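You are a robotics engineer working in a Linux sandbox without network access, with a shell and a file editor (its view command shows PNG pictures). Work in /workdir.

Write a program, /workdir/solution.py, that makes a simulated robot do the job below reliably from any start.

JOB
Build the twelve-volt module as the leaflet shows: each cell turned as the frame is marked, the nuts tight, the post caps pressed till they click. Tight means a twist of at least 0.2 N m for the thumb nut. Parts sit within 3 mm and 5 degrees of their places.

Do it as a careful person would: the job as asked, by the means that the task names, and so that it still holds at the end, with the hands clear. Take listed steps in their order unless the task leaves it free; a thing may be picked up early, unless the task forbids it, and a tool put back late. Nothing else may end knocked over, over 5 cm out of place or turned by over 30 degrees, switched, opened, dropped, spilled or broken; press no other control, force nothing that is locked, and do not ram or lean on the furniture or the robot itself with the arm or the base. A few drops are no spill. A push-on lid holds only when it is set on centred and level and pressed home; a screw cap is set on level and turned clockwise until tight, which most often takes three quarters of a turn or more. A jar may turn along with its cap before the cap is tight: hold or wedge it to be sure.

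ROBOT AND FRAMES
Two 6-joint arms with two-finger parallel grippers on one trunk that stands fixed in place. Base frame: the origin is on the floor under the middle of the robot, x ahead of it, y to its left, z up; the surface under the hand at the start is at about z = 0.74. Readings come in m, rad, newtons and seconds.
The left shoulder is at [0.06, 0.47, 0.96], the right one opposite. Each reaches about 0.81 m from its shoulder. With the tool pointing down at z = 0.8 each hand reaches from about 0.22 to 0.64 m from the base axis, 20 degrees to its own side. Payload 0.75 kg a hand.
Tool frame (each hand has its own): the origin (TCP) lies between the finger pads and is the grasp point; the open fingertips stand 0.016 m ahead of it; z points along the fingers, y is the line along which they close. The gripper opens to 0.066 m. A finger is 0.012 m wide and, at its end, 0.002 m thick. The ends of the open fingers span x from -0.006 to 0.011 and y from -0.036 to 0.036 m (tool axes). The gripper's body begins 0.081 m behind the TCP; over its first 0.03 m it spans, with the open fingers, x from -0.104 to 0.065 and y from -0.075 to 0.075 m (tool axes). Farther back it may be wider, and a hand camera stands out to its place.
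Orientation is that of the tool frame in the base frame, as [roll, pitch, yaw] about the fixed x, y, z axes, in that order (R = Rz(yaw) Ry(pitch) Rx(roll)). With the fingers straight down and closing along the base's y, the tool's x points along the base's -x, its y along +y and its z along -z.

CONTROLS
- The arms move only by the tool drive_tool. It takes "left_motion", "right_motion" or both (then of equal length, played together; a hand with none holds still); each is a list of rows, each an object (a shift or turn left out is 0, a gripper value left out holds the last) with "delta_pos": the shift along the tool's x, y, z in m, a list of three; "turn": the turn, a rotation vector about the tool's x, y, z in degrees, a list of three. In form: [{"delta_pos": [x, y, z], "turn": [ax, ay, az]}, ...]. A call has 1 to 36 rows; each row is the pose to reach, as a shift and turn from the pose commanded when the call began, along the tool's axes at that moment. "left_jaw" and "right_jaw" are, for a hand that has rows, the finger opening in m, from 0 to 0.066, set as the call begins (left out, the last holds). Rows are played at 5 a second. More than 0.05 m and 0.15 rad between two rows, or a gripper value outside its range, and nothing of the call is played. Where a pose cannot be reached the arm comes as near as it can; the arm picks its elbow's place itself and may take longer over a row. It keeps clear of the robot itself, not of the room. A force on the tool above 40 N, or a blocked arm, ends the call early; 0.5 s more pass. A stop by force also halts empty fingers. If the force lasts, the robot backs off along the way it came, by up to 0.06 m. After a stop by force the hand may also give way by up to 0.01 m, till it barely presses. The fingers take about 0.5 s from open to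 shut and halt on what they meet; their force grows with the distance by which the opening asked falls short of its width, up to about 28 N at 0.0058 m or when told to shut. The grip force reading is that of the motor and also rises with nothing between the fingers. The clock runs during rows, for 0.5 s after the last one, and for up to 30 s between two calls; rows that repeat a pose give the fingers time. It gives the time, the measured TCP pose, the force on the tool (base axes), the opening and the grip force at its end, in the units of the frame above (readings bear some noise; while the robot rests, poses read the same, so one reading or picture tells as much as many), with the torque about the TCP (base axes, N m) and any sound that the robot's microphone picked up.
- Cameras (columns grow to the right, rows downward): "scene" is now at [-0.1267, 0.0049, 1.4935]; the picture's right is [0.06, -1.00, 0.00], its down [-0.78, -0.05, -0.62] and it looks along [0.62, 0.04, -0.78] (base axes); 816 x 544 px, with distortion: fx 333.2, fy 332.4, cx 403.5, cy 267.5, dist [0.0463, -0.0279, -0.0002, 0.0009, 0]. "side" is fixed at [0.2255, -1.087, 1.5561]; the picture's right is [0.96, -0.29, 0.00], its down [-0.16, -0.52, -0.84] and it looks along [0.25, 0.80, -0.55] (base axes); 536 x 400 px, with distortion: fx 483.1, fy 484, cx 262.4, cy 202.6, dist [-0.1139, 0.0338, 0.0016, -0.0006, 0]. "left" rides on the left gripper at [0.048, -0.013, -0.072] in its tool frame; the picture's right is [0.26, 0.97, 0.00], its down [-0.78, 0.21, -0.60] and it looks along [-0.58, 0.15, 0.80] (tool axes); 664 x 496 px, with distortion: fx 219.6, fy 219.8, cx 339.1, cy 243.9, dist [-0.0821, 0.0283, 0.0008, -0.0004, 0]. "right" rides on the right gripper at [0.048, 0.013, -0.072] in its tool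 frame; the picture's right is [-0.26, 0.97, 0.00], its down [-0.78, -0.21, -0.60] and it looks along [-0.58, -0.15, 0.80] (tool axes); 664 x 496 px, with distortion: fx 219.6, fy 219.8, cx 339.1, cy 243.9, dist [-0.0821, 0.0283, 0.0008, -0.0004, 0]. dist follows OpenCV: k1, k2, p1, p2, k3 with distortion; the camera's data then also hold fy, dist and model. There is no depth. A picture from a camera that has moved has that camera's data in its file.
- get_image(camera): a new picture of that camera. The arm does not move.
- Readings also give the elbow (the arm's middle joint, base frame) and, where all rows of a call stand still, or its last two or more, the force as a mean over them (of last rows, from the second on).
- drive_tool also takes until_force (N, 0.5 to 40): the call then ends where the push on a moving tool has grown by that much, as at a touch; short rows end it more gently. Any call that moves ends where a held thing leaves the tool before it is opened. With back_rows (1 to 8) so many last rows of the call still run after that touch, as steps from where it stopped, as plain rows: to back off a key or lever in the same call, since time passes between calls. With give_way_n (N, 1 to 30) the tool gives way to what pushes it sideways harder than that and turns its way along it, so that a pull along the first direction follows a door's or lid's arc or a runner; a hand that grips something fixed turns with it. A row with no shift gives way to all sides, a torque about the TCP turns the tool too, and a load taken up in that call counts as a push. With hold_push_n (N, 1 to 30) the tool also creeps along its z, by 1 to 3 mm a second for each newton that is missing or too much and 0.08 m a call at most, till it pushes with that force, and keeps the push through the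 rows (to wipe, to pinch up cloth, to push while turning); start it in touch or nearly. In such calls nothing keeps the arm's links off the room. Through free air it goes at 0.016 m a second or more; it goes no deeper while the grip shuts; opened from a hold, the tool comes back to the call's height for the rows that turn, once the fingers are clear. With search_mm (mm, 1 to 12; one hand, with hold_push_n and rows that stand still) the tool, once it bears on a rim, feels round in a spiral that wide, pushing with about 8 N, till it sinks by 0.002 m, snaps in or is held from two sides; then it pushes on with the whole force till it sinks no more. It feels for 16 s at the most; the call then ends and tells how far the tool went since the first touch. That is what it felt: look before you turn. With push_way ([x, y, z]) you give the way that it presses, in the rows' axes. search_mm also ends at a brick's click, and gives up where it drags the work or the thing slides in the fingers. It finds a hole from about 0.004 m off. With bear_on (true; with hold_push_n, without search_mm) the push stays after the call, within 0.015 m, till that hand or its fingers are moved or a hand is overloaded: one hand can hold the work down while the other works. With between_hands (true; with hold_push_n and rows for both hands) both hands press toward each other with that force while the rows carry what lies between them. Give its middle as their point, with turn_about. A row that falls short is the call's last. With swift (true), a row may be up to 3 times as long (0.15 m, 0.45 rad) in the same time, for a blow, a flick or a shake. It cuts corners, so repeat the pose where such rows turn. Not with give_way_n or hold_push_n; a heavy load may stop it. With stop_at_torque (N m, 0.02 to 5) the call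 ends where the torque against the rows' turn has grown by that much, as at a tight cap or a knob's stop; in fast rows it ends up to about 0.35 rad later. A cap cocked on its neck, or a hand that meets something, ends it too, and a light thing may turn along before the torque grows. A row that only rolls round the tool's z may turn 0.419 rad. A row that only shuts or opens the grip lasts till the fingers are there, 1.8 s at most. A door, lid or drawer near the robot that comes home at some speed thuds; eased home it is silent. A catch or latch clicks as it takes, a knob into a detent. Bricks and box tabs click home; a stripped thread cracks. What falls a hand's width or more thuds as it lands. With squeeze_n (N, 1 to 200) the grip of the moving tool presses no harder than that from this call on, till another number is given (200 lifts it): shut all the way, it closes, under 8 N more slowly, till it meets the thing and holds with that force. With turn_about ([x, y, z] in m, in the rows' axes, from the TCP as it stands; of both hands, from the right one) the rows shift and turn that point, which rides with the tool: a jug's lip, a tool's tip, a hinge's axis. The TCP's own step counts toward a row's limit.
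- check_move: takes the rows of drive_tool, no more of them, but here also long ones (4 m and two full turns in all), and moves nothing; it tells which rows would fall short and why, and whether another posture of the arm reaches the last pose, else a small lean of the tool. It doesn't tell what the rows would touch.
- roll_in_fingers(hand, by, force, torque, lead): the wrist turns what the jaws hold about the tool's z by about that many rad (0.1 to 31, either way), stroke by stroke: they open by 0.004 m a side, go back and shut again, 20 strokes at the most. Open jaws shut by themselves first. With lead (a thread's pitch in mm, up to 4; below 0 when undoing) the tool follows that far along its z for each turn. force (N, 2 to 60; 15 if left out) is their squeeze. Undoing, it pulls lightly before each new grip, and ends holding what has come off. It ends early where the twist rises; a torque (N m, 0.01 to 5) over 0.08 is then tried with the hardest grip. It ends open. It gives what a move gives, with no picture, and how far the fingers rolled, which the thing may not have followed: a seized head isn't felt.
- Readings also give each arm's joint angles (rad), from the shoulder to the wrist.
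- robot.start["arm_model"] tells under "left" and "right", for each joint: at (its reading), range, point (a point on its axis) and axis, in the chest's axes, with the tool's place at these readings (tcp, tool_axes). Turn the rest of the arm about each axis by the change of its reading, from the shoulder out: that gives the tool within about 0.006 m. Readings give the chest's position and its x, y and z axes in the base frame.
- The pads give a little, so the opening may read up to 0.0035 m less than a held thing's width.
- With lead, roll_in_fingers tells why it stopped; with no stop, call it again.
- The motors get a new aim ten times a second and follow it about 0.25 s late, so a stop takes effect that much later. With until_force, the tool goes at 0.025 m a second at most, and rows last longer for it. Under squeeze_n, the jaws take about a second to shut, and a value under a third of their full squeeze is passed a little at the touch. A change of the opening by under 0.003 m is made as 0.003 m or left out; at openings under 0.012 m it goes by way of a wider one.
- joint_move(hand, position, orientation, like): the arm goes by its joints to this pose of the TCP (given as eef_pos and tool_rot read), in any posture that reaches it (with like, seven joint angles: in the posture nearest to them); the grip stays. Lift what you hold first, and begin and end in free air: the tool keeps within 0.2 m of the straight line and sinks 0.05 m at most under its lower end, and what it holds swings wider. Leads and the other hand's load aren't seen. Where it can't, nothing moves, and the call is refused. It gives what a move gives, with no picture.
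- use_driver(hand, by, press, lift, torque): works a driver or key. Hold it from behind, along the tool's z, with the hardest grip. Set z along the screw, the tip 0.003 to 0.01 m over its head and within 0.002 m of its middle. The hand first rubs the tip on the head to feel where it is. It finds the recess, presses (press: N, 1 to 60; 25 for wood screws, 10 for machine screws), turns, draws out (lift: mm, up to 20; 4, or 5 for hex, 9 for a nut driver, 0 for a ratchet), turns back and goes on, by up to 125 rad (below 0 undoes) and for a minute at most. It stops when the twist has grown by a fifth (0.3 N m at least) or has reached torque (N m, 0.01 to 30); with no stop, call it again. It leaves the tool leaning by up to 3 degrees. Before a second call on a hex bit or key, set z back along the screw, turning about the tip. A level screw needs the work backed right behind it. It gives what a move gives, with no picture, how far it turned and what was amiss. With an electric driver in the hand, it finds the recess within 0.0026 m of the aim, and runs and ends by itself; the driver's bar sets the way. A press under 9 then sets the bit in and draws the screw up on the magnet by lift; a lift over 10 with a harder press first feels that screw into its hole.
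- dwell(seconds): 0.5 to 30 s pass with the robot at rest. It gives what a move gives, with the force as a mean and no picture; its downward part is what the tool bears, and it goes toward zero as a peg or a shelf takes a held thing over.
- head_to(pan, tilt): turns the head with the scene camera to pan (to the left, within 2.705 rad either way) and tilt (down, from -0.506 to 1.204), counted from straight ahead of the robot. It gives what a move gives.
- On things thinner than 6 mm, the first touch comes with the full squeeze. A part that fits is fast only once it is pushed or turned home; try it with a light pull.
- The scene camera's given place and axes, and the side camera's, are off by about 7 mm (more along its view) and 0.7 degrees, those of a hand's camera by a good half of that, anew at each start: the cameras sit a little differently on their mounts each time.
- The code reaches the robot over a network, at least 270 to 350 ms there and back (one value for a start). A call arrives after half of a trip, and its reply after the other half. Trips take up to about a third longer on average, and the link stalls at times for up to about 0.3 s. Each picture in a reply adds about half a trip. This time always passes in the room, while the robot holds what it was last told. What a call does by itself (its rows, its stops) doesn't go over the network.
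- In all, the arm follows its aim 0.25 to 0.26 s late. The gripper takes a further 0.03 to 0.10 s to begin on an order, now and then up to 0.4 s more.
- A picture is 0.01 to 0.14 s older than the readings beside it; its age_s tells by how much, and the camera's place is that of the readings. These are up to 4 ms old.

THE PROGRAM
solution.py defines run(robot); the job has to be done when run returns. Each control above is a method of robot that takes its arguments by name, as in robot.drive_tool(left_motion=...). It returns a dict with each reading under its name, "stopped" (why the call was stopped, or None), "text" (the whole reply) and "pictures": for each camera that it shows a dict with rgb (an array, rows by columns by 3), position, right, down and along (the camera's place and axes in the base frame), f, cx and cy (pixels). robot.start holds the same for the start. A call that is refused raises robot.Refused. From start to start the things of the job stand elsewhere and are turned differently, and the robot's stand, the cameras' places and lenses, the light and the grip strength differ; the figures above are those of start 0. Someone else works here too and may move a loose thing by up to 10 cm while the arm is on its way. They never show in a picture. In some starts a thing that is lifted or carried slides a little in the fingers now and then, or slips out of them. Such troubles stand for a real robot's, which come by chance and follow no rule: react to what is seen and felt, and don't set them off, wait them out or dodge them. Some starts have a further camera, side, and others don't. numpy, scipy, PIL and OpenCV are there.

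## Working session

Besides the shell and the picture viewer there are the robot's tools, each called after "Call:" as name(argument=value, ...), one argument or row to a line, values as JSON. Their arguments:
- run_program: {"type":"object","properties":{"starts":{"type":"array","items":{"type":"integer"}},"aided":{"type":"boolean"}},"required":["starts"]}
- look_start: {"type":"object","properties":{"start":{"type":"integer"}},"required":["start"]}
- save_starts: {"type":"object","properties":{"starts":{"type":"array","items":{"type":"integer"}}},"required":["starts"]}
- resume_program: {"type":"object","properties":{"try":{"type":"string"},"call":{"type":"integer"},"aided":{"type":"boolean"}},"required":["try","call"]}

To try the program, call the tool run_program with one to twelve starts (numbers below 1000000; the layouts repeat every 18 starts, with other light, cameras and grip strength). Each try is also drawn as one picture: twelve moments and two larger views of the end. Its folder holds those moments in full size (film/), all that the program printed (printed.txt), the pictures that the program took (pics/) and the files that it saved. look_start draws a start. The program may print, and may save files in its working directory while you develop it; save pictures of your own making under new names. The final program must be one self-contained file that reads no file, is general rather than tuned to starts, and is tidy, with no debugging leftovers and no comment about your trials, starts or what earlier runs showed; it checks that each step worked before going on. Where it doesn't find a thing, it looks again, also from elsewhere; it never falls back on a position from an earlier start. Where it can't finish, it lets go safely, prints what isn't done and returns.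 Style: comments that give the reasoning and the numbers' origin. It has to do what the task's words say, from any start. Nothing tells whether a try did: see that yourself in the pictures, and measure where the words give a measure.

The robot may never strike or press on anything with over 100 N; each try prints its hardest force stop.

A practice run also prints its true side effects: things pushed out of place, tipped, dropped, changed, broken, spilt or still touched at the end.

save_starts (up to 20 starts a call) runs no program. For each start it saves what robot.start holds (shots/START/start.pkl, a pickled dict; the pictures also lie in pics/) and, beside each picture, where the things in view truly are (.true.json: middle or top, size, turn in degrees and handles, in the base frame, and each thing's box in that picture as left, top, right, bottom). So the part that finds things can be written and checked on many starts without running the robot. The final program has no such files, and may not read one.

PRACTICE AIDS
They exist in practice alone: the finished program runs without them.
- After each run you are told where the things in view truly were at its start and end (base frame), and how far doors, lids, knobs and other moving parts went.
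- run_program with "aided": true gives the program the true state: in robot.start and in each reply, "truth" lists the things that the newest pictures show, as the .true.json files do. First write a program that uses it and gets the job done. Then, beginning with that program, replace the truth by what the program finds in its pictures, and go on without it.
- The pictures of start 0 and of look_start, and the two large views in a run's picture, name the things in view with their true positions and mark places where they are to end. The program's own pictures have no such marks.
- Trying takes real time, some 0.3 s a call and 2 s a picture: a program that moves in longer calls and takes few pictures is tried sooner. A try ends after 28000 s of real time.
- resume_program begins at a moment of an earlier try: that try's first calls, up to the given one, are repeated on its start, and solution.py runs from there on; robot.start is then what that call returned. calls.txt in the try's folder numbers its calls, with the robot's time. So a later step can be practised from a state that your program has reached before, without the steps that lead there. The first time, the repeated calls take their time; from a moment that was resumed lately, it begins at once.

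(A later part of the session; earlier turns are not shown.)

```bash
cd /workdir; ls; wc -l src/*; cat build.py; ls dev; ls -d */ | head -50
```

```text
build.py
dev
pics
runs
shots
solution.py
src
start0
summ.py
   90 src/a_geometry.py
  325 src/b_shapes.py
  208 src/c_view.py
  105 src/d_search.py
  263 src/e_arm.py
  231 src/f_bench.py
  313 src/g_handling.py
  350 src/h_job.py
 1885 total
"""build.py -> dev/lib.py ; build.py dev extra.py... -> dev solution ; build.py final -> final solution"""
import glob,sys,re
src=''.join(open(f).read() for f in sorted(glob.glob('/workdir/src/*.py')))
dev=open('/workdir/dev/devtools.py').read()
open('/workdir/dev/lib.py','w').write(dev+src)
if len(sys.argv)>1:
    if sys.argv[1]=='final':
        out=''.join(l for l in src.splitlines(True) if '.debug' not in l and '# DEV' not in l)
    else:
        out=dev+src+''.join(open(f).read() for f in sys.argv[2:])
    open('/workdir/solution.py','w').write(out.rstrip()+'\n')
an1.py
an2.py
an3.py
ba_cell.py
ba_finger.py
ba_frame.py
base0.py
bm1.py
devtools.py
ed.py
ev.py
exp1.py
exp10.py
exp2.py
exp3.py
exp4.py
exp5.py
exp6.py
exp7.py
exp8.py
exp9.py
finger.pkl
finger2.pkl
fit_finger.py
fit_finger2.py
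full.py
he1.pkl
he1.py
he2.py
he3.py
he4.py
kin0.py
lib.py
logs.py
main1.py
mk.py
mont.py
nut1.py
nut2.py
nut3.py
play1.py
play2.py
rl.py
sl.sh
small_items.pkl
t1.py
t2.py
t3.py
t4.py
t5.py
t6.py
t7.py
tr.py
tune.py
tune2.py
tune3.py
tune_frame.py
tune_small.py
util.py
v1.py
v2.py
v3.py
viz.py
dev/
pics/
runs/
shots/
src/
start0/
```

```bash
cd /workdir; cat src/h_job.py
```

```text
# ------------------------------------------------------------------ the job

# The parts' places on the frame, in the leaflet's order. The marked strip reads + - + - from
# the left, and each cell has that terminal towards it, so the posts end up at the front corners.
SLOTS = (1.5 * PITCH, 0.5 * PITCH, -0.5 * PITCH, -1.5 * PITCH)
NEAR, FAR = SLOT_X - STUD_X, SLOT_X + STUD_X
LINKS = ((FAR, PITCH), (NEAR, 0), (FAR, -PITCH))
TAB = 1.5 * MM
STEPS = (
    [(kind, upright(SLOT_X, y, FLOOR, yaw)) for kind, y, yaw in
     zip(('red-post cell', 'cell', 'cell', 'black-post cell'), SLOTS, (np.pi, 0, np.pi, 0))]
    + [('link', upright(x, y, FLOOR + PAD_TOP)) for x, y in LINKS]
    + [('nut', upright(x, y + side * PITCH / 2, FLOOR + PAD_TOP + TAB)) for x, y in LINKS for side in (1, -1)]
    + [('red cap', upright(NEAR, SLOTS[0], FLOOR + PAD_TOP)), ('black cap', upright(NEAR, SLOTS[3], FLOOR + PAD_TOP))])
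# How far above its seat a part first meets what guides it: the slot's rim, a stud or a post.
ENTRY = {**dict.fromkeys(CELLS, WALL_TOP - FLOOR), 'link': STUD_TOP - PAD_TOP, 'nut': STUD_TOP - PAD_TOP - TAB,
         **dict.fromkeys(('red cap', 'black cap'), POST_TOP - PAD_TOP)}
THREAD = 7 * MM             # a nut slips down its stud to this height; seven turns remain
FINGERTIP = np.array([3.4, 0, 16.4]) * MM   # the middle of the shut fingers' end


class Job(Handling):

    def prepare(self):
        """Finds the things, and lets each hand learn its own errors on the frame."""
        self.park()
        self.robot.head_to(pan=0.0, tilt=0.87)
        self.survey()
        if not self.frame:
            raise Setback('the frame is not to be seen')
        from_head = self.frame.place
        for arm in self.arms:
            side = np.sign(arm.shoulder[1])
            # Leant back a little, the camera has plain mat behind the fingertips.
            arm.jump(hand_pose((0.36, 0.3 * side, 0.95), lean=(0, 10 * DEG, 0)))
            arm.calibrate_camera()
            # Views from three sides and slants tell the six joints' offsets apart.
            for ahead, aside, height, yaw, slant in ((-0.1, 0.08, 0.17, -35, 20), (-0.03, 0.1, 0.16, -85, 15),
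                                                     (-0.13, 0.02, 0.14, 15, 25)):
                place = self.frame.place + [ahead, side * aside, height]
                place -= (place - arm.shoulder) * [1, 1, 0] * max(0, 1 - 0.68 / norm((place - arm.shoulder)[:2]))
                lean = rot_z(side * yaw * DEG) @ [0, -slant * DEG, 0]
                self.travel(arm, arm.leant_into_reach(hand_pose(place, side * yaw * DEG, lean)), jaw=WIDE)
                self.find_frame(arm, arm.look())
            self.stand_aside(arm)
        say('offsets', self.left.offsets * 1e3, self.right.offsets * 1e3, np.sqrt(np.diag(self.belief)) * 1e3)  # DEV
        shift = (self.frame.place - from_head) * [1, 1, 0]
        say('shift', shift * 1e3)  # DEV
        # The head's camera is off by 2 cm at most; more means that the frame was moved meanwhile.
        if norm(shift) < 0.03:
            self.scene_shift = shift
            self.area[:, 2] -= self.area[:, :2] @ shift[:2]
            for thing in self.things(self.frame):
                thing.T = shifted(thing.T, shift)

    # ---- the frame

    def workable(self, T, spare):
        """Whether the left hand can stand upright over every terminal of a frame at T."""
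        return all(self.left.reaches(hand_pose(apply(T, (x, y, 0.155)), -1.0), spare)
                   and lifts(self.left, 'cell', apply(T, (SLOT_X, y, 0)), spare)
                   for x in (NEAR, FAR) for y in SLOTS[::3])

    def plan_slide(self, direct):
        """A way for the frame to a workable place, and the loose things that stand in it."""
        start, plans = upright(*self.frame.place[:2], TABLE, yaw_of(self.frame.T)), []
        box = self.frame.shape
        corners = np.array(list(itertools.product(*zip(box.low, box.high))))
        others = self.things(self.frame, *self.fitted)
        cages = [apply(inv(start), apply(thing.T, thing.shape.cage))[:, :2] for thing in others]

        def gaps(places):
            moves = (places - start[:3, 3]) @ start[:3, :2]
            return np.array([np.maximum(box.low[:2] - (cage - moves[:, None]), cage - moves[:, None] - box.high[:2]).max(2).min()
                             for cage in cages])

        wanted = np.minimum(0.02, gaps(start[None, :3, 3]) - 3 * MM)
        for x, y in itertools.product(np.arange(0.33, 0.46, 0.015), np.arange(0.16, 0.3, 0.01)):
            goal = pose(start[:3, :3], (x, y, TABLE))
            # Its right side has to leave the strip free that both hands reach.
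            outline = apply(goal, corners)
            if not self.workable(goal, 0.018) or outline[:, 1].min() < 0.04 or depth_in(self.area, outline).min() < 0.012:
                continue
            for via in [[(x, start[1, 3], TABLE)]] + [[]] * direct:
                stops = np.array([start[:3, 3]] + via + [goal[:3, 3]])
                way = np.concatenate([np.linspace(a, b, int(norm(b - a) / 0.015) + 2) for a, b in zip(stops, stops[1:])])
                blocking = [thing for thing, tight in zip(others, gaps(way) < wanted) if tight]
                if self.tray not in blocking:
                    cost = norm(np.diff(stops, axis=0)).sum() + sum(0.3 if thing.kind in CELLS else 0.1 for thing in blocking)
                    plans.append((cost + 0.5 * abs(x - 0.38), [pose(start[:3, :3], p) for p in way], blocking))
        if not plans:
            raise Setback('there is no way to slide the frame within reach')
        return min(plans, key=lambda plan: plan[0])[1:]

    def slide_frame(self):
        """Draws the frame to where the left hand reaches all of it; as it stands, no hand does."""
        for _ in range(20):
            if self.workable(self.frame.T, 6 * MM) and self.frame.place[1] > 0.1:
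                return
            grasps = [self.plan_grasp(arm, self.frame) for arm in self.arms]
            # If the right hand has to begin, the frame comes towards the robot first.
            way, blocking = self.plan_slide(direct=grasps[0] is not None)
            blocking += [thing for thing in self.loose if 'cap' in thing.kind and thing.place[1] < 0.1]
            say('slide', self.frame.place * 1e3, '->', way[-1][:3, 3] * 1e3, len(way), [t.kind for t in blocking])  # DEV
            if blocking:
                self.bring_near(blocking[0], np.concatenate([apply(T, self.frame.shape.cage) for T in way]))
                continue
            options = [(arm, grasp, list(itertools.takewhile(lambda T: arm.reaches(T @ grasp.local, 0.006), way)))
                       for arm, grasp in zip(self.arms, grasps) if grasp]
            # Taken off its middle, the frame turns as it slides: so only far enough for a better hold.
            options = [(arm, grasp, part[:5] if grasp.width < 0.01 else part) for arm, grasp, part in options]
            if not options:
                raise Setback('neither hand gets at the frame')
            self.drag(*max(options, key=lambda option: len(option[2]) - option[1].cost / 100))
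        raise Setback('the frame does not come within reach')

    def drag(self, arm, grasp, way):
        say('drag', arm.name, grasp.cost, way[-1][:3, 3] * 1e3)  # DEV
        self.grip(arm, self.frame, grasp)
        goals = [T @ grasp.local for T in way[2::2] + way[-1:]]
        arm.follow(goals, pace=0.02, free=False)
        # The soft joints trail by some centimetres under the 15 to 20 N that it takes.
        lag = (goals[-1] - arm.tool)[:3, 3] * [1, 1, 0]
        say('   lag', difference(goals[-1], arm.tool) * [1e3, 1e3, 1e3, 57, 57, 57], arm.width)  # DEV
        if arm.reaches(shifted(goals[-1], lag)):
            arm.follow([shifted(goals[-1], lag)], pace=0.015, free=False)
        arm.relax()
        say('   lag', difference(goals[-1], arm.tool) * [1e3, 1e3, 1e3, 57, 57, 57], arm.width)  # DEV
        T = arm.tool @ inv(grasp.local)
        self.set_frame(upright(*T[:2, 3], TABLE, yaw_of(T)))
        self.landmark = None
        self.let_go(arm, grasp.opening, 0.08)
        self.find_frame(arm, arm.look())

    # ---- the parts

    def fetch(self, kind):
        """Ends with a part of this kind upright in the left hand."""
        for _ in range(12):
            if self.left.held:
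                return
            stock = [thing for thing in self.loose if thing.kind == kind]
            if not stock:
                raise Setback(f'no {kind} is to be seen')
            stock.sort(key=lambda thing: norm(thing.place - self.left.shoulder))
            for thing in stock:
                grasp = self.takeable(thing, thing.level)
                if grasp:
                    say('take', kind, thing.place * 1e3)  # DEV
                    return self.take(self.left, thing, grasp, fine=True)
            self.bring_near(stock[0])
        raise Setback(f'the {kind} does not come within reach')

    def over(self, seat, height):
        """The tool's pose that holds the part this high over its seat."""
        thing = self.left.held
        T = self.frame.T @ raised(seat, height)
        # Where the part may be turned, the jaws close along the cells, clear of the links.
        turn = wrap(yaw_of(self.frame.T) - np.pi / 2 - yaw_of(pose((T @ inv(thing.local))[:3, :3] @ DOWN)))
        if thing.shape.period:
            turn = thing.shape.period * np.round(turn / thing.shape.period)
        return T @ upright(0, 0, 0, turn) @ inv(thing.local)

    def line_up(self, seat):
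        """Brings the part over its seat. Both are seen in one picture, so the arm's errors cancel."""
        arm = self.left
        entry = ENTRY[arm.held.kind]
        self.travel(arm, self.over(seat, entry + 0.03))
        for k in range(6):
            view = arm.look()
            if self.find_frame(arm, view) > 0.02:
                raise Moved('the frame stands elsewhere')
            self.find_held(arm, view)
            self.focus(arm, view, seat)
            goal = self.over(seat, entry + 7 * MM)
            miss = difference(arm.tool @ arm.held.local, goal @ arm.held.local)
            say('   line up', miss * [1e3, 1e3, 1e3, 57, 57, 57])  # DEV
            if k and norm(miss[:2]) < 1.0 * MM and norm(miss[3:]) < 1.0 * DEG:
                return
            arm.move(goal, pace=0.015)

    def height(self, seat):
        """How far the held part is over its seat."""
        return apply(inv(self.frame.T @ seat), (self.left.tool @ self.left.held.local)[:3, 3])[2]

    def lower(self, seat):
        """Lowers the part into or onto what guides it, and on until it bears."""
        arm, kind = self.left, self.left.held.kind
        entry, rest = ENTRY[kind], THREAD * (kind == 'nut')
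        # No more than 7 mm past the rim at first: blocked there, the arm presses with some 10 N.
        reply = arm.follow([self.over(seat, entry - 7 * MM)], pace=0.007, free=False)
        say('   in', self.height(seat) * 1e3, reply['left_force'], arm.width)  # DEV
        if self.height(seat) > entry - 3.3 * MM and not reply['stopped']:
            reply = arm.send([arm.aim] * 2, hold_push_n=8, search_mm=6)
            say('   searched', self.height(seat) * 1e3)  # DEV
        if self.height(seat) < entry - 3.3 * MM and kind != 'nut':
            reply = arm.follow([raised(arm.tool, -self.height(seat) - 4 * MM)], pace=0.008, free=False)
            say('   down', self.height(seat) * 1e3, reply['left_force'], arm.width)  # DEV
        if self.height(seat) > rest + min(4 * MM, (entry - rest) / 2) or arm.width < arm.grasp.width / 2:
            raise Setback(f'the {kind} does not go down on its seat')

    def fit(self, kind, seat):
        """Sets a part in its place. A nut is left on its thread, with the fingers still on it."""
        arm = self.left
        if not self.workable(self.frame.T, 0):
            self.put_away(arm)
        if not arm.held:
            self.slide_frame()
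        self.fetch(kind)
        self.line_up(seat)
        checkpoint(self, 'lined')  # DEV
        self.lower(seat)
        thing, arm.held = arm.held, None
        self.fitted.append(thing)
        # The part has found its seat, which shows where the module is better than a picture.
        found = apply(arm.tool, thing.local[:3, 3]) - apply(self.frame.T, seat[:3, 3])
        say('   found', found * 1e3)  # DEV
        thing.local, self.landmark = seat, None
        self.set_frame(shifted(self.frame.T, found * [1, 1, 0]))

    def inspect(self, thing):
        """Lets go, and checks in a picture that the part sits where it should."""
        arm = self.left
        if arm.adrift or thing.kind in CELLS:
            arm.relax()
        self.let_go(arm, arm.width + 5.5 * MM)
        view = arm.look()
        self.find_frame(arm, view)
        self.focus(arm, view, thing.local)
        fit = refine(view, thing.T, [(thing.shape, np.eye(4))], np.repeat([2 * MM, 2 * DEG], 3), self.bodies(thing))
        off = difference(fit.T, thing.T)
        say('   inspect', thing.kind, fit.support, fit.count, off * [1e3, 1e3, 1e3, 57, 57, 57])  # DEV
        LOG.append(dict(what='fit', kind=thing.kind, T=fit.T, prior=thing.T, support=fit.support, count=fit.count, call=CALLS[0], parts=[(thing.kind, np.eye(4))], others=names(self.bodies(thing)), floor='mat'))  # DEV

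    # ---- nuts and caps

    def regrip(self, square, roll, tips):
        """Opens, turns back to this roll, and sets the fingertips this high round the nut."""
        arm = self.left
        if arm.adrift:
            arm.relax()
        arm.roll(roll, jaw=0.031)
        # The nut comes 2 mm nearer to the pads' middle than the TCP is, or it rolls out under torque.
        goal = square @ upright(0, 0, 0, roll - arm.readings_for(square)[5]) @ upright(-2 * MM, 0, -tips - FINGERTIP[2])
        say('   regrip', (arm.tool - goal)[:3, 3] * 1e3)  # DEV
        if norm((goal - arm.tool)[:3, 3]) > 1.6 * MM:
            arm.move(goal, within=1.2 * MM, pace=0.01)
            arm.relax()

    def tighten(self, nut):
        """Runs a nut down stroke by stroke, and twists it until the wrist's torque shows it tight."""
        arm = self.left
        square = nut.T @ hand_pose((0, 0, 0), -np.pi / 2)
        middle, running = arm.readings_for(square)[5], []

        def turn(angle, **options):
            reply = arm.roll(angle, **options)
            say('   turn', arm.angles[5], reply['left_moment'][2], arm.width, reply['left_gripper_force'])  # DEV
            if not 0.021 < arm.width < 0.026:
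                raise Setback('the fingers lost the nut')
            return reply

        turn(2.8)
        arm.relax()
        # For the first four turns the knob stands so high that the fingertips can pass over the
        # link's sleeve, 12.5 mm above the seat. A light grip, some 12 N, does for these.
        for _ in range(4):
            self.regrip(square, -2.8, 15 * MM)
            running.append(turn(2.8, jaw=0.0215)['left_moment'][2])
        # From then on they have to stay beside the sleeve: 0.6 rad to either side.
        for _ in range(40):
            self.regrip(square, middle - 0.6, 10 * MM)
            reply = turn(middle + 0.6, step=0.25, jaw=0, stop_at_torque=0.2)
            if not reply['stopped']:
                running.append(reply['left_moment'][2])
                continue
            # The reading holds the joint's own friction, known from the free strokes, and a noise
            # of 0.03 N m. Small steps, since the knob's ribs let the torque rise and fall.
            self.regrip(square, middle - 0.6, 10 * MM)
            arm.jaws(0)
            while arm.aim[5] < middle + 0.3:
                if turn(arm.aim[5] + 0.06)['left_moment'][2] - np.median(running) > 0.26:
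                    say('   tight', np.median(running), len(running))  # DEV
                    return
        raise Setback('the nut does not come tight')

    def press(self, cap, clicks):
        """Presses on the cap with shut fingers, harder and harder until it has clicked."""
        arm = self.left
        top = cap.T @ hand_pose((0, 0, cap.shape.high[2]), -np.pi / 2) @ pose(p=-FINGERTIP)
        self.travel(arm, raised(top, 0.012), jaw=0, within=1.2 * MM)
        arm.follow([top], pace=0.006, free=False)
        for force in (14, 22, 30):
            reply = arm.send([arm.aim] * 18, hold_push_n=force)
            say('   press', force, reply['left_force'], difference(arm.tool, top)[:3] * 1e3)  # DEV
            if arm.clicks > clicks:
                return
        raise Setback(f'the {cap.kind} does not click')

    # ---- all of it

    def put_away(self, arm):
        """Stands what the hand holds on the mat."""
        if arm.held:
            spot = self.free_spot(arm, arm.held, arm.grasp, NOTHING)
            if spot is None:
                raise Setback(f'there is no room to put the {arm.held.kind} down')
            self.set_down(arm, spot)

    def recover(self):
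        """Empties the hands, takes them out of the way and finds all things anew."""
        for arm in self.arms:
            if arm.held and abs(arm.width - arm.grasp.width) > 6 * MM:
                arm.held = None
            self.put_away(arm)
            if arm.tool[2, 3] < 0.92:
                arm.relax()
                self.let_go(arm, arm.width + 5 * MM, 0.05)
        self.park()
        self.survey()

    def attempt(self, action, *details):
        """Tries an action again after setbacks; gives up after eight."""
        setback = None
        for _ in range(8):
            try:
                if setback and not (isinstance(setback, Moved) and not self.right.held):
                    self.recover()
                return action(*details)
            except (Setback, self.robot.Refused) as trouble:
                say('SETBACK', repr(trouble))  # DEV
                checkpoint(self, 'setback')  # DEV
                setback = trouble
        raise Setback(str(setback))

    def build(self):
        if not self.frame:  # DEV
            self.attempt(self.prepare)
        for kind, seat in STEPS[len(self.fitted):]:
            clicks = self.left.clicks
            self.attempt(self.fit, kind, seat)
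            thing = self.fitted[-1]
            if kind == 'nut':
                self.tighten(thing)
            self.inspect(thing)
            if 'cap' in kind:
                self.press(thing, clicks)
                self.inspect(thing)
            checkpoint(self, 'step')  # DEV
        self.park()
```

```bash
cd /workdir; cat src/g_handling.py
```

```text
# ------------------------------------------------------------------ taking and carrying

# Points on the hand, for keeping it clear of things. The body's box is the task's; the camera
# is taken as a cube of 24 mm round its place on either hand.
FINGER_POINTS = np.concatenate([edge_points(corners, spacing * MM) for corners, spacing in zip(FINGER, (5, 12, 12))])
FINGER_POINTS = FINGER_POINTS[np.unique(np.round(FINGER_POINTS / (2 * MM)), axis=0, return_index=True)[1]]
BODY_POINTS = MM * np.concatenate([
    edge_points(np.array(list(itertools.product((-104, 65), (-75, 75), (-81, -150))), float), 15),
    list(itertools.product(np.linspace(-104, 65, 10), np.linspace(-75, 75, 9), [-81])),
    list(itertools.product((36, 48, 60), (-25, -8, 8, 25), (-60, -72)))])
PAD = np.array([1.0, 0, 12]) * MM       # where the pads bear: the fingers toe in, so near the tips
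WIDE = 0.066
LIFTING_REACH = 0.545       # from the shoulder; its motor stalls under a cell at about 0.6 m
NOTHING = np.zeros((0, 3))
HANDOVER = np.array([0.33, -0.02, TABLE])   # both hands reach this from above
STORE = np.array([0.32, 0.36, TABLE])       # left of where the frame will stand


def hand_points(width):
    finger = FINGER_POINTS + [0, width / 2, 0]
    return np.concatenate([finger, finger * [1, -1, 1], BODY_POINTS])


# For each kind: where the pads may bear (mm), the tool's yaws on it (degrees), the width there
# (mm), and a cost. A cell is taken 15 mm deep at most, as the finger has to fit the 12 mm gap
# to its neighbour in the frame. The frame is taken by its middle divider.
ROUND = range(0, 360, 15)
GRIPS = {
    'frame': [((7.45, 0, 30), (0,), 11.4, 0)]
    + [((-45.5, y, 36), (90, -90), 4, 60 + abs(y)) for y in (-64, -18, 18, 64)],
    'link': [((0, 0, 7), (90, -90), 19, 0), ((0, 0, 8), (0, 180), 16, 15)],
    'nut': [((0, 0, 13), ROUND, 24, 0)],
    **dict.fromkeys(('red cap', 'black cap'), [((0, 0, 15), ROUND, 22, 0)]),
    **dict.fromkeys(CELLS, [((x, 0, 71), (0, 180), 34, 2 * abs(x)) for x in (0, -12, 12, -24, 24)]),
}


class Grasp:
    """The tool's pose on a thing, the thing's width there, and the opening to come in with."""

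    def __init__(self, local, width, cost):
        self.local, self.width, self.cost = local, width, cost
        self.opening = width + 16 * MM

    def approach(self):
        """Points, on the thing's axes, that the open hand passes on its way in."""
        points = hand_points(self.opening)
        return np.concatenate([apply(backed(self.local, d), points) for d in (0, 0.02, 0.04, 0.06)])


@functools.lru_cache(maxsize=None)
def grasps_of(kind):
    """All ways to take this kind of thing: from above, or pitched about the closing line."""
    grasps = []
    for point, yaws, width, cost in GRIPS[kind]:
        for yaw, pitch in itertools.product(yaws, [0] + list(range(-60, 0, 10)) + list(range(10, 66, 5))):
            R = rot_z(yaw * DEG) @ rot_y(-pitch * DEG) @ DOWN
            T = pose(R, np.array(point) * MM - R @ PAD)
            # The tips stay 3 mm over the mat, or over a link's tabs.
            lowest = apply(T, FINGER[0])[:, 2].min() - (1.6 * MM if kind == 'link' and cost else 0)
            # Pitched backwards, the body's long side hangs low and the camera sees little.
            grasp = Grasp(shifted(T, [0, 0, max(0, 3 * MM - lowest)]), width * MM,
                          cost + abs(pitch) + 40 * (pitch < 0))
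            if (apply(grasp.local, BODY_POINTS)[:, 2].min() > 0.012
                    and SHAPES[kind].gap(grasp.approach, 3 * MM) == 3 * MM):
                grasps.append(grasp)
    return grasps


def from_above(grasp):
    """Whether a grasp is the plain upright one, with which a part can be fitted."""
    return grasp.cost == 0


def lifts(arm, kind, place, spare=0.0):
    """Whether the arm can lift this kind of thing there."""
    return kind not in CELLS or norm((place - arm.shoulder)[:2]) < LIFTING_REACH - spare


def backed(T, distance):
    """T drawn back half along the fingers and half upwards."""
    way = [0, 0, 1] - T[:3, 2]
    return shifted(T, distance * way / norm(way))


def raised(T, height):
    return shifted(T, [0, 0, height])


class Handling(Bench):
    """Moves that keep clear of what is known to stand on the bench."""

    def room(self, points, enough, *but):
        """The least distance from these points to anything on the bench, up to enough."""
        return min([enough] + [thing.gap(points, enough) for thing in self.things(*but)])

    def travel(self, arm, goal, **options):
        """Up, across and down, at the least height at which hand and load pass over everything."""
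        start, points = arm.tool, hand_points(max(arm.width, options.get('jaw', 0)))
        if arm.held:
            points = np.r_[points, apply(arm.held.local, arm.held.shape.cage)]
        for height in np.arange(min(start[2, 3], goal[2, 3]), 1.1, 0.015):
            ends = [raised(T, max(0, height - T[2, 3])) for T in (start, goal)]
            way = (apply(T, points) for T in ends[:1] + arm.line(*ends, 0.015))
            if all(p[:, 2].min() > TABLE + 0.02 and self.room(p, 0.02) == 0.02 for p in way):
                break
        corners = [end for end, T in zip(ends, (start, goal)) if end[2, 3] > T[2, 3] + 2 * MM]
        arm.move(*corners, goal, **options)

    def stand_aside(self, arm):
        """Out of the other arm's way."""
        side = np.sign(arm.shoulder[1])
        if side * arm.tool[1, 3] < 0.3:
            self.travel(arm, hand_pose((0.32, 0.34 * side, 0.94), -0.4 * side))

    def park(self):
        """Both arms out of the head's view of the bench."""
        for arm in self.arms:
            goal = hand_pose((0.25, 0.55 * np.sign(arm.shoulder[1]), 1.05))
            if norm(goal[:3, 3] - arm.tool[:3, 3]) > 0.03:
                if arm.tool[2, 3] < 0.98:
                    arm.move(raised(arm.tool, 1.0 - arm.tool[2, 3]))
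                arm.jump(goal)

    def in_way(self, points, margin, *but):
        return [thing for thing in self.things(*but) if thing.gap(points, margin) < margin]

    def grasp_options(self, arm, kind, T, spare=6 * MM):
        """(cost, grasp) for all grasps that the arm reaches on a thing at T, the best first."""
        rated = []
        for grasp in grasps_of(kind):
            tool = T @ grasp.local
            if arm.reaches(tool, spare):
                q = arm.readings_for(tool)
                rated.append((grasp.cost + 3 * abs(q[5]) + 5 * abs(q[3])
                              + 1e3 * max(0, norm(arm.wrist(tool)) - 0.58), grasp))
        return sorted(rated, key=lambda pair: pair[0])

    def plan_grasp(self, arm, thing, usable=lambda grasp: True, spare=6 * MM, T=None):
        """The best grasp with room for the open hand (were the thing at T), or None."""
        T = thing.level if T is None else T
        for _, grasp in self.grasp_options(arm, thing.kind, T, spare):
            if usable(grasp) and not self.in_way(apply(T, grasp.approach), 5 * MM, thing, self.tray):
                return grasp
        return None

    def takeable(self, thing, T, spare=6 * MM):
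        """The grasp with which the left hand could lift the thing upright at T, or None."""
        if lifts(self.left, thing.kind, T[:3, 3], spare):
            return self.plan_grasp(self.left, thing, from_above, spare, T)
        return None

    def grip(self, arm, thing, grasp, fine=False):
        """Looks, comes down on the thing and shuts the jaws on it."""
        find = self.find_frame if thing is self.frame else functools.partial(self.find, thing=thing)
        self.stand_aside(self.arms[arm is self.left])
        self.travel(arm, backed(thing.T @ grasp.local, 0.07), jaw=grasp.opening)
        for back, tolerance in ((0.035, 0.03), (0, 6 * MM)):
            change = find(arm, arm.look())
            if change > tolerance or not arm.reaches(thing.T @ grasp.local):
                raise Moved(f'the {thing.kind} stands elsewhere')
            arm.move(backed(thing.T @ grasp.local, back), pace=0.02,
                     within=None if back else (1.2 if fine else 2.5) * MM)
        say('   at grasp', thing.kind, difference(arm.tool, thing.T @ grasp.local) * [1e3, 1e3, 1e3, 57, 57, 57])  # DEV
        reply = arm.jaws(0)
        say('   shut', arm.width, reply[arm.name + '_gripper_force'])  # DEV
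        if not -4.5 * MM < arm.width - grasp.width < 2.5 * MM:
            self.let_go(arm, grasp.opening)
            raise Setback(f'the jaws missed the {thing.kind}')

    def take(self, arm, thing, grasp, fine=False):
        self.grip(arm, thing, grasp, fine)
        # The jaws centre it and line it up; along the pads it sits where it stood.
        thing.local = inv(grasp.local)
        thing.local[[0, 2], 3] = apply(inv(arm.tool), thing.place)[[0, 2]]
        self.loose.remove(thing)
        arm.held, arm.grasp = thing, grasp

    def let_go(self, arm, opening, back=0.04):
        arm.held = None
        arm.jaws(opening)
        arm.move(backed(arm.tool, back), pace=0.02)

    def places_for(self, thing, wish, margin):
        """Places on the mat where the left hand could lift the thing, the nearest to wish first."""
        places = np.array(list(itertools.product(np.arange(0.28, 0.6, 0.02), np.arange(-0.1, 0.72, 0.02), [TABLE])))
        half = (thing.shape.high - thing.shape.low)[:2].min() / 2
        places = places[(norm(places - self.left.shoulder) < 0.62) & (depth_in(self.area, places) > half + margin)]
        return [place for place in places[np.argsort(norm(places - wish))]
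                if lifts(self.left, thing.kind, place, 0.018)]

    def free_spot(self, arm, thing, grasp, keep_clear):
        """A pose on the mat where the arm can set the thing and the left hand take it upright."""
        wish = HANDOVER if arm is self.right else thing.place if thing.kind in CELLS else STORE
        for place in self.places_for(thing, wish, 0.018):
            # The left hand keeps the spot free where the right one hands things over.
            if (arm is self.left and norm(place - HANDOVER) < 0.14) or self.in_way(place[None], 0.04, thing):
                continue
            poses = [upright(*place, yaw) for yaw in np.arange(0, 2 * np.pi, np.pi / 12)]
            poses = [T for T in poses if arm.reaches(T @ grasp.local, 0.012) and lifts(arm, thing.kind, place)]
            for T in sorted(poses, key=lambda T: np.abs(arm.readings_for(T @ grasp.local)[[3, 5]]).sum()):
                cage = apply(T, thing.shape.cage)
                if (depth_in(self.area, cage).min() > 0.018 and not self.in_way(cage, 0.03, thing)
                        and (arm is self.right or Thing(thing.kind, T).gap(keep_clear, 0.03) == 0.03)
                        and not self.in_way(apply(T, grasp.approach), 0.012, thing)
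                        and self.takeable(thing, T, 0.018)):
                    return T
        return None

    def set_down(self, arm, spot):
        self.travel(arm, raised(spot @ inv(arm.held.local), 0.022))
        self.find_held(arm, arm.look())
        # 2 mm beyond the mat, which the soft joints turn into a newton or so.
        arm.follow([raised(spot @ inv(arm.held.local), -2 * MM)], pace=0.012, free=False)
        say('   set down', arm.held.kind, difference(arm.tool @ arm.held.local, spot) * [1e3, 1e3, 1e3, 57, 57, 57])  # DEV
        self.leave(arm)

    def leave(self, arm):
        """Lets go of a thing that stands on the mat."""
        thing, T = arm.held, arm.tool @ arm.held.local
        thing.T, thing.floor = upright(*T[:2, 3], TABLE, yaw_of(T)), 'mat'
        self.loose.append(thing)
        arm.held = None
        if thing.kind in CELLS:
            # Without the cell's weight the same command would hold the hand a centimetre higher.
            arm.relax()
        self.let_go(arm, arm.grasp.opening)

    def carry(self, arm, thing, grasp, spot):
        say('carry', thing.kind, arm.name, grasp.cost, thing.place * 1e3, '->', spot[:3, 3] * 1e3)  # DEV
        self.take(arm, thing, grasp)
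        self.set_down(arm, spot)

    def draw(self, arm, thing, grasp, way):
        """Draws a cell along the mat, with about half of its weight on the hand."""
        say('draw', thing.kind, arm.name, grasp.cost, thing.place * 1e3, '->', way[-1][:3, 3] * 1e3)  # DEV
        self.take(arm, thing, grasp)
        sink = (way[0] @ grasp.local)[2, 3] - arm.tool[2, 3] + 5 * MM
        arm.follow([raised(T @ grasp.local, -sink) for T in way[1:]], free=False)
        say('   drawn', difference(arm.tool @ thing.local, way[-1]) * [1e3, 1e3, 1e3, 57, 57, 57])  # DEV
        self.leave(arm)

    # A move is (cost, points that it sweeps, a function that plans the rest and returns the
    # action or None). Costs count like the grasps': degrees of pitch, and millimetres of way.

    def carrying_moves(self, thing, keep_clear):
        def plan(arm, grasp):
            spot = self.free_spot(arm, thing, grasp, keep_clear)
            return None if spot is None else functools.partial(self.carry, arm, thing, grasp, spot)

        options = [(cost + 100 * (arm is self.right), arm, grasp) for arm in self.arms
                   for cost, grasp in self.grasp_options(arm, thing.kind, thing.level)
                   if lifts(arm, thing.kind, thing.place, 6 * MM)]
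        for cost, arm, grasp in sorted(options, key=lambda option: option[0]):
            yield cost, apply(thing.level, grasp.approach), functools.partial(plan, arm, grasp)

    def drawing_moves(self, thing, keep_clear):
        arm, start, cage = self.left, thing.level, thing.shape.cage
        options = self.grasp_options(arm, thing.kind, start)[:16]
        # The cage is widened by 7 mm, as the cell strays from the line that far.
        cage = cage + 7 * MM * np.sign(cage) * [1, 1, 0]
        for place in self.places_for(thing, thing.place, 0.05)[:80]:
            for turn in np.array([0, 20, -20, 40, -40]) * DEG:
                shares = np.linspace(0, 1, int(norm(place - thing.place) / 0.02 + abs(turn) / 0.2) + 2)
                way = [upright(*start[:3, 3] + s * (place - start[:3, 3]), yaw_of(start) + s * turn) for s in shares]
                swept = np.concatenate([apply(T, cage) for T in way[1:]])
                if self.in_way(swept, 5 * MM, *self.loose):
                    continue
                regrasp = [grasp for _, grasp in self.grasp_options(arm, thing.kind, way[-1], 0.018) if from_above(grasp)]
                fitting = [grasp for _, grasp in options if all(arm.reaches(T @ grasp.local, 6 * MM) for T in way)]
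                for grasp in fitting[:3] if regrasp else ():
                    hand = [apply(T, grasp.approach) for T in way[:1] + way[-1:]] + [apply(way[-1], regrasp[0].approach)]
                    hand += [apply(T @ grasp.local, hand_points(grasp.opening)) for T in way[1:-1]]
                    cost = 1e3 * norm(place - thing.place) + abs(turn) / DEG + grasp.cost
                    cost += 100 * (Thing(thing.kind, way[-1]).gap(keep_clear, 0.012) < 0.012)
                    yield (cost, np.concatenate([swept] + hand),
                           lambda grasp=grasp, way=way: functools.partial(self.draw, arm, thing, grasp, way))

    def next_move(self, thing, keep_clear=NOTHING, waiting=()):
        """The next action towards having the thing takeable and clear of these points, or None.

        If other loose things are in the way, it is a move of one of them.
        """
        heavy = not any(lifts(arm, thing.kind, thing.place, 6 * MM) for arm in self.arms)
        rated = []
        for cost, swept, plan in (self.drawing_moves if heavy else self.carrying_moves)(thing, keep_clear):
            blocking = self.in_way(swept, 5 * MM, thing, self.tray)
            if all(other in self.loose and other not in waiting for other in blocking):
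                rated.append((cost + sum(300 if other.kind in CELLS else 150 for other in blocking), swept, plan, blocking))
                # The moves come with the cheap ones first, so a free one is seldom bettered.
                if sum(not move[3] for move in rated) == 12:
                    break
        tried = []
        for _, swept, plan, blocking in sorted(rated, key=lambda move: move[0]):
            if not blocking:
                action = plan()
            elif blocking[0] not in tried and len(waiting) < 3:
                tried.append(blocking[0])
                action = self.next_move(blocking[0], np.r_[keep_clear, swept], waiting + (thing,))
            else:
                continue
            if action:
                return action
        return None

    def bring_near(self, thing, keep_clear=NOTHING):
        action = self.next_move(thing, keep_clear)
        if not action:
            raise Setback(f'neither hand gets at the {thing.kind}')
        action()
```

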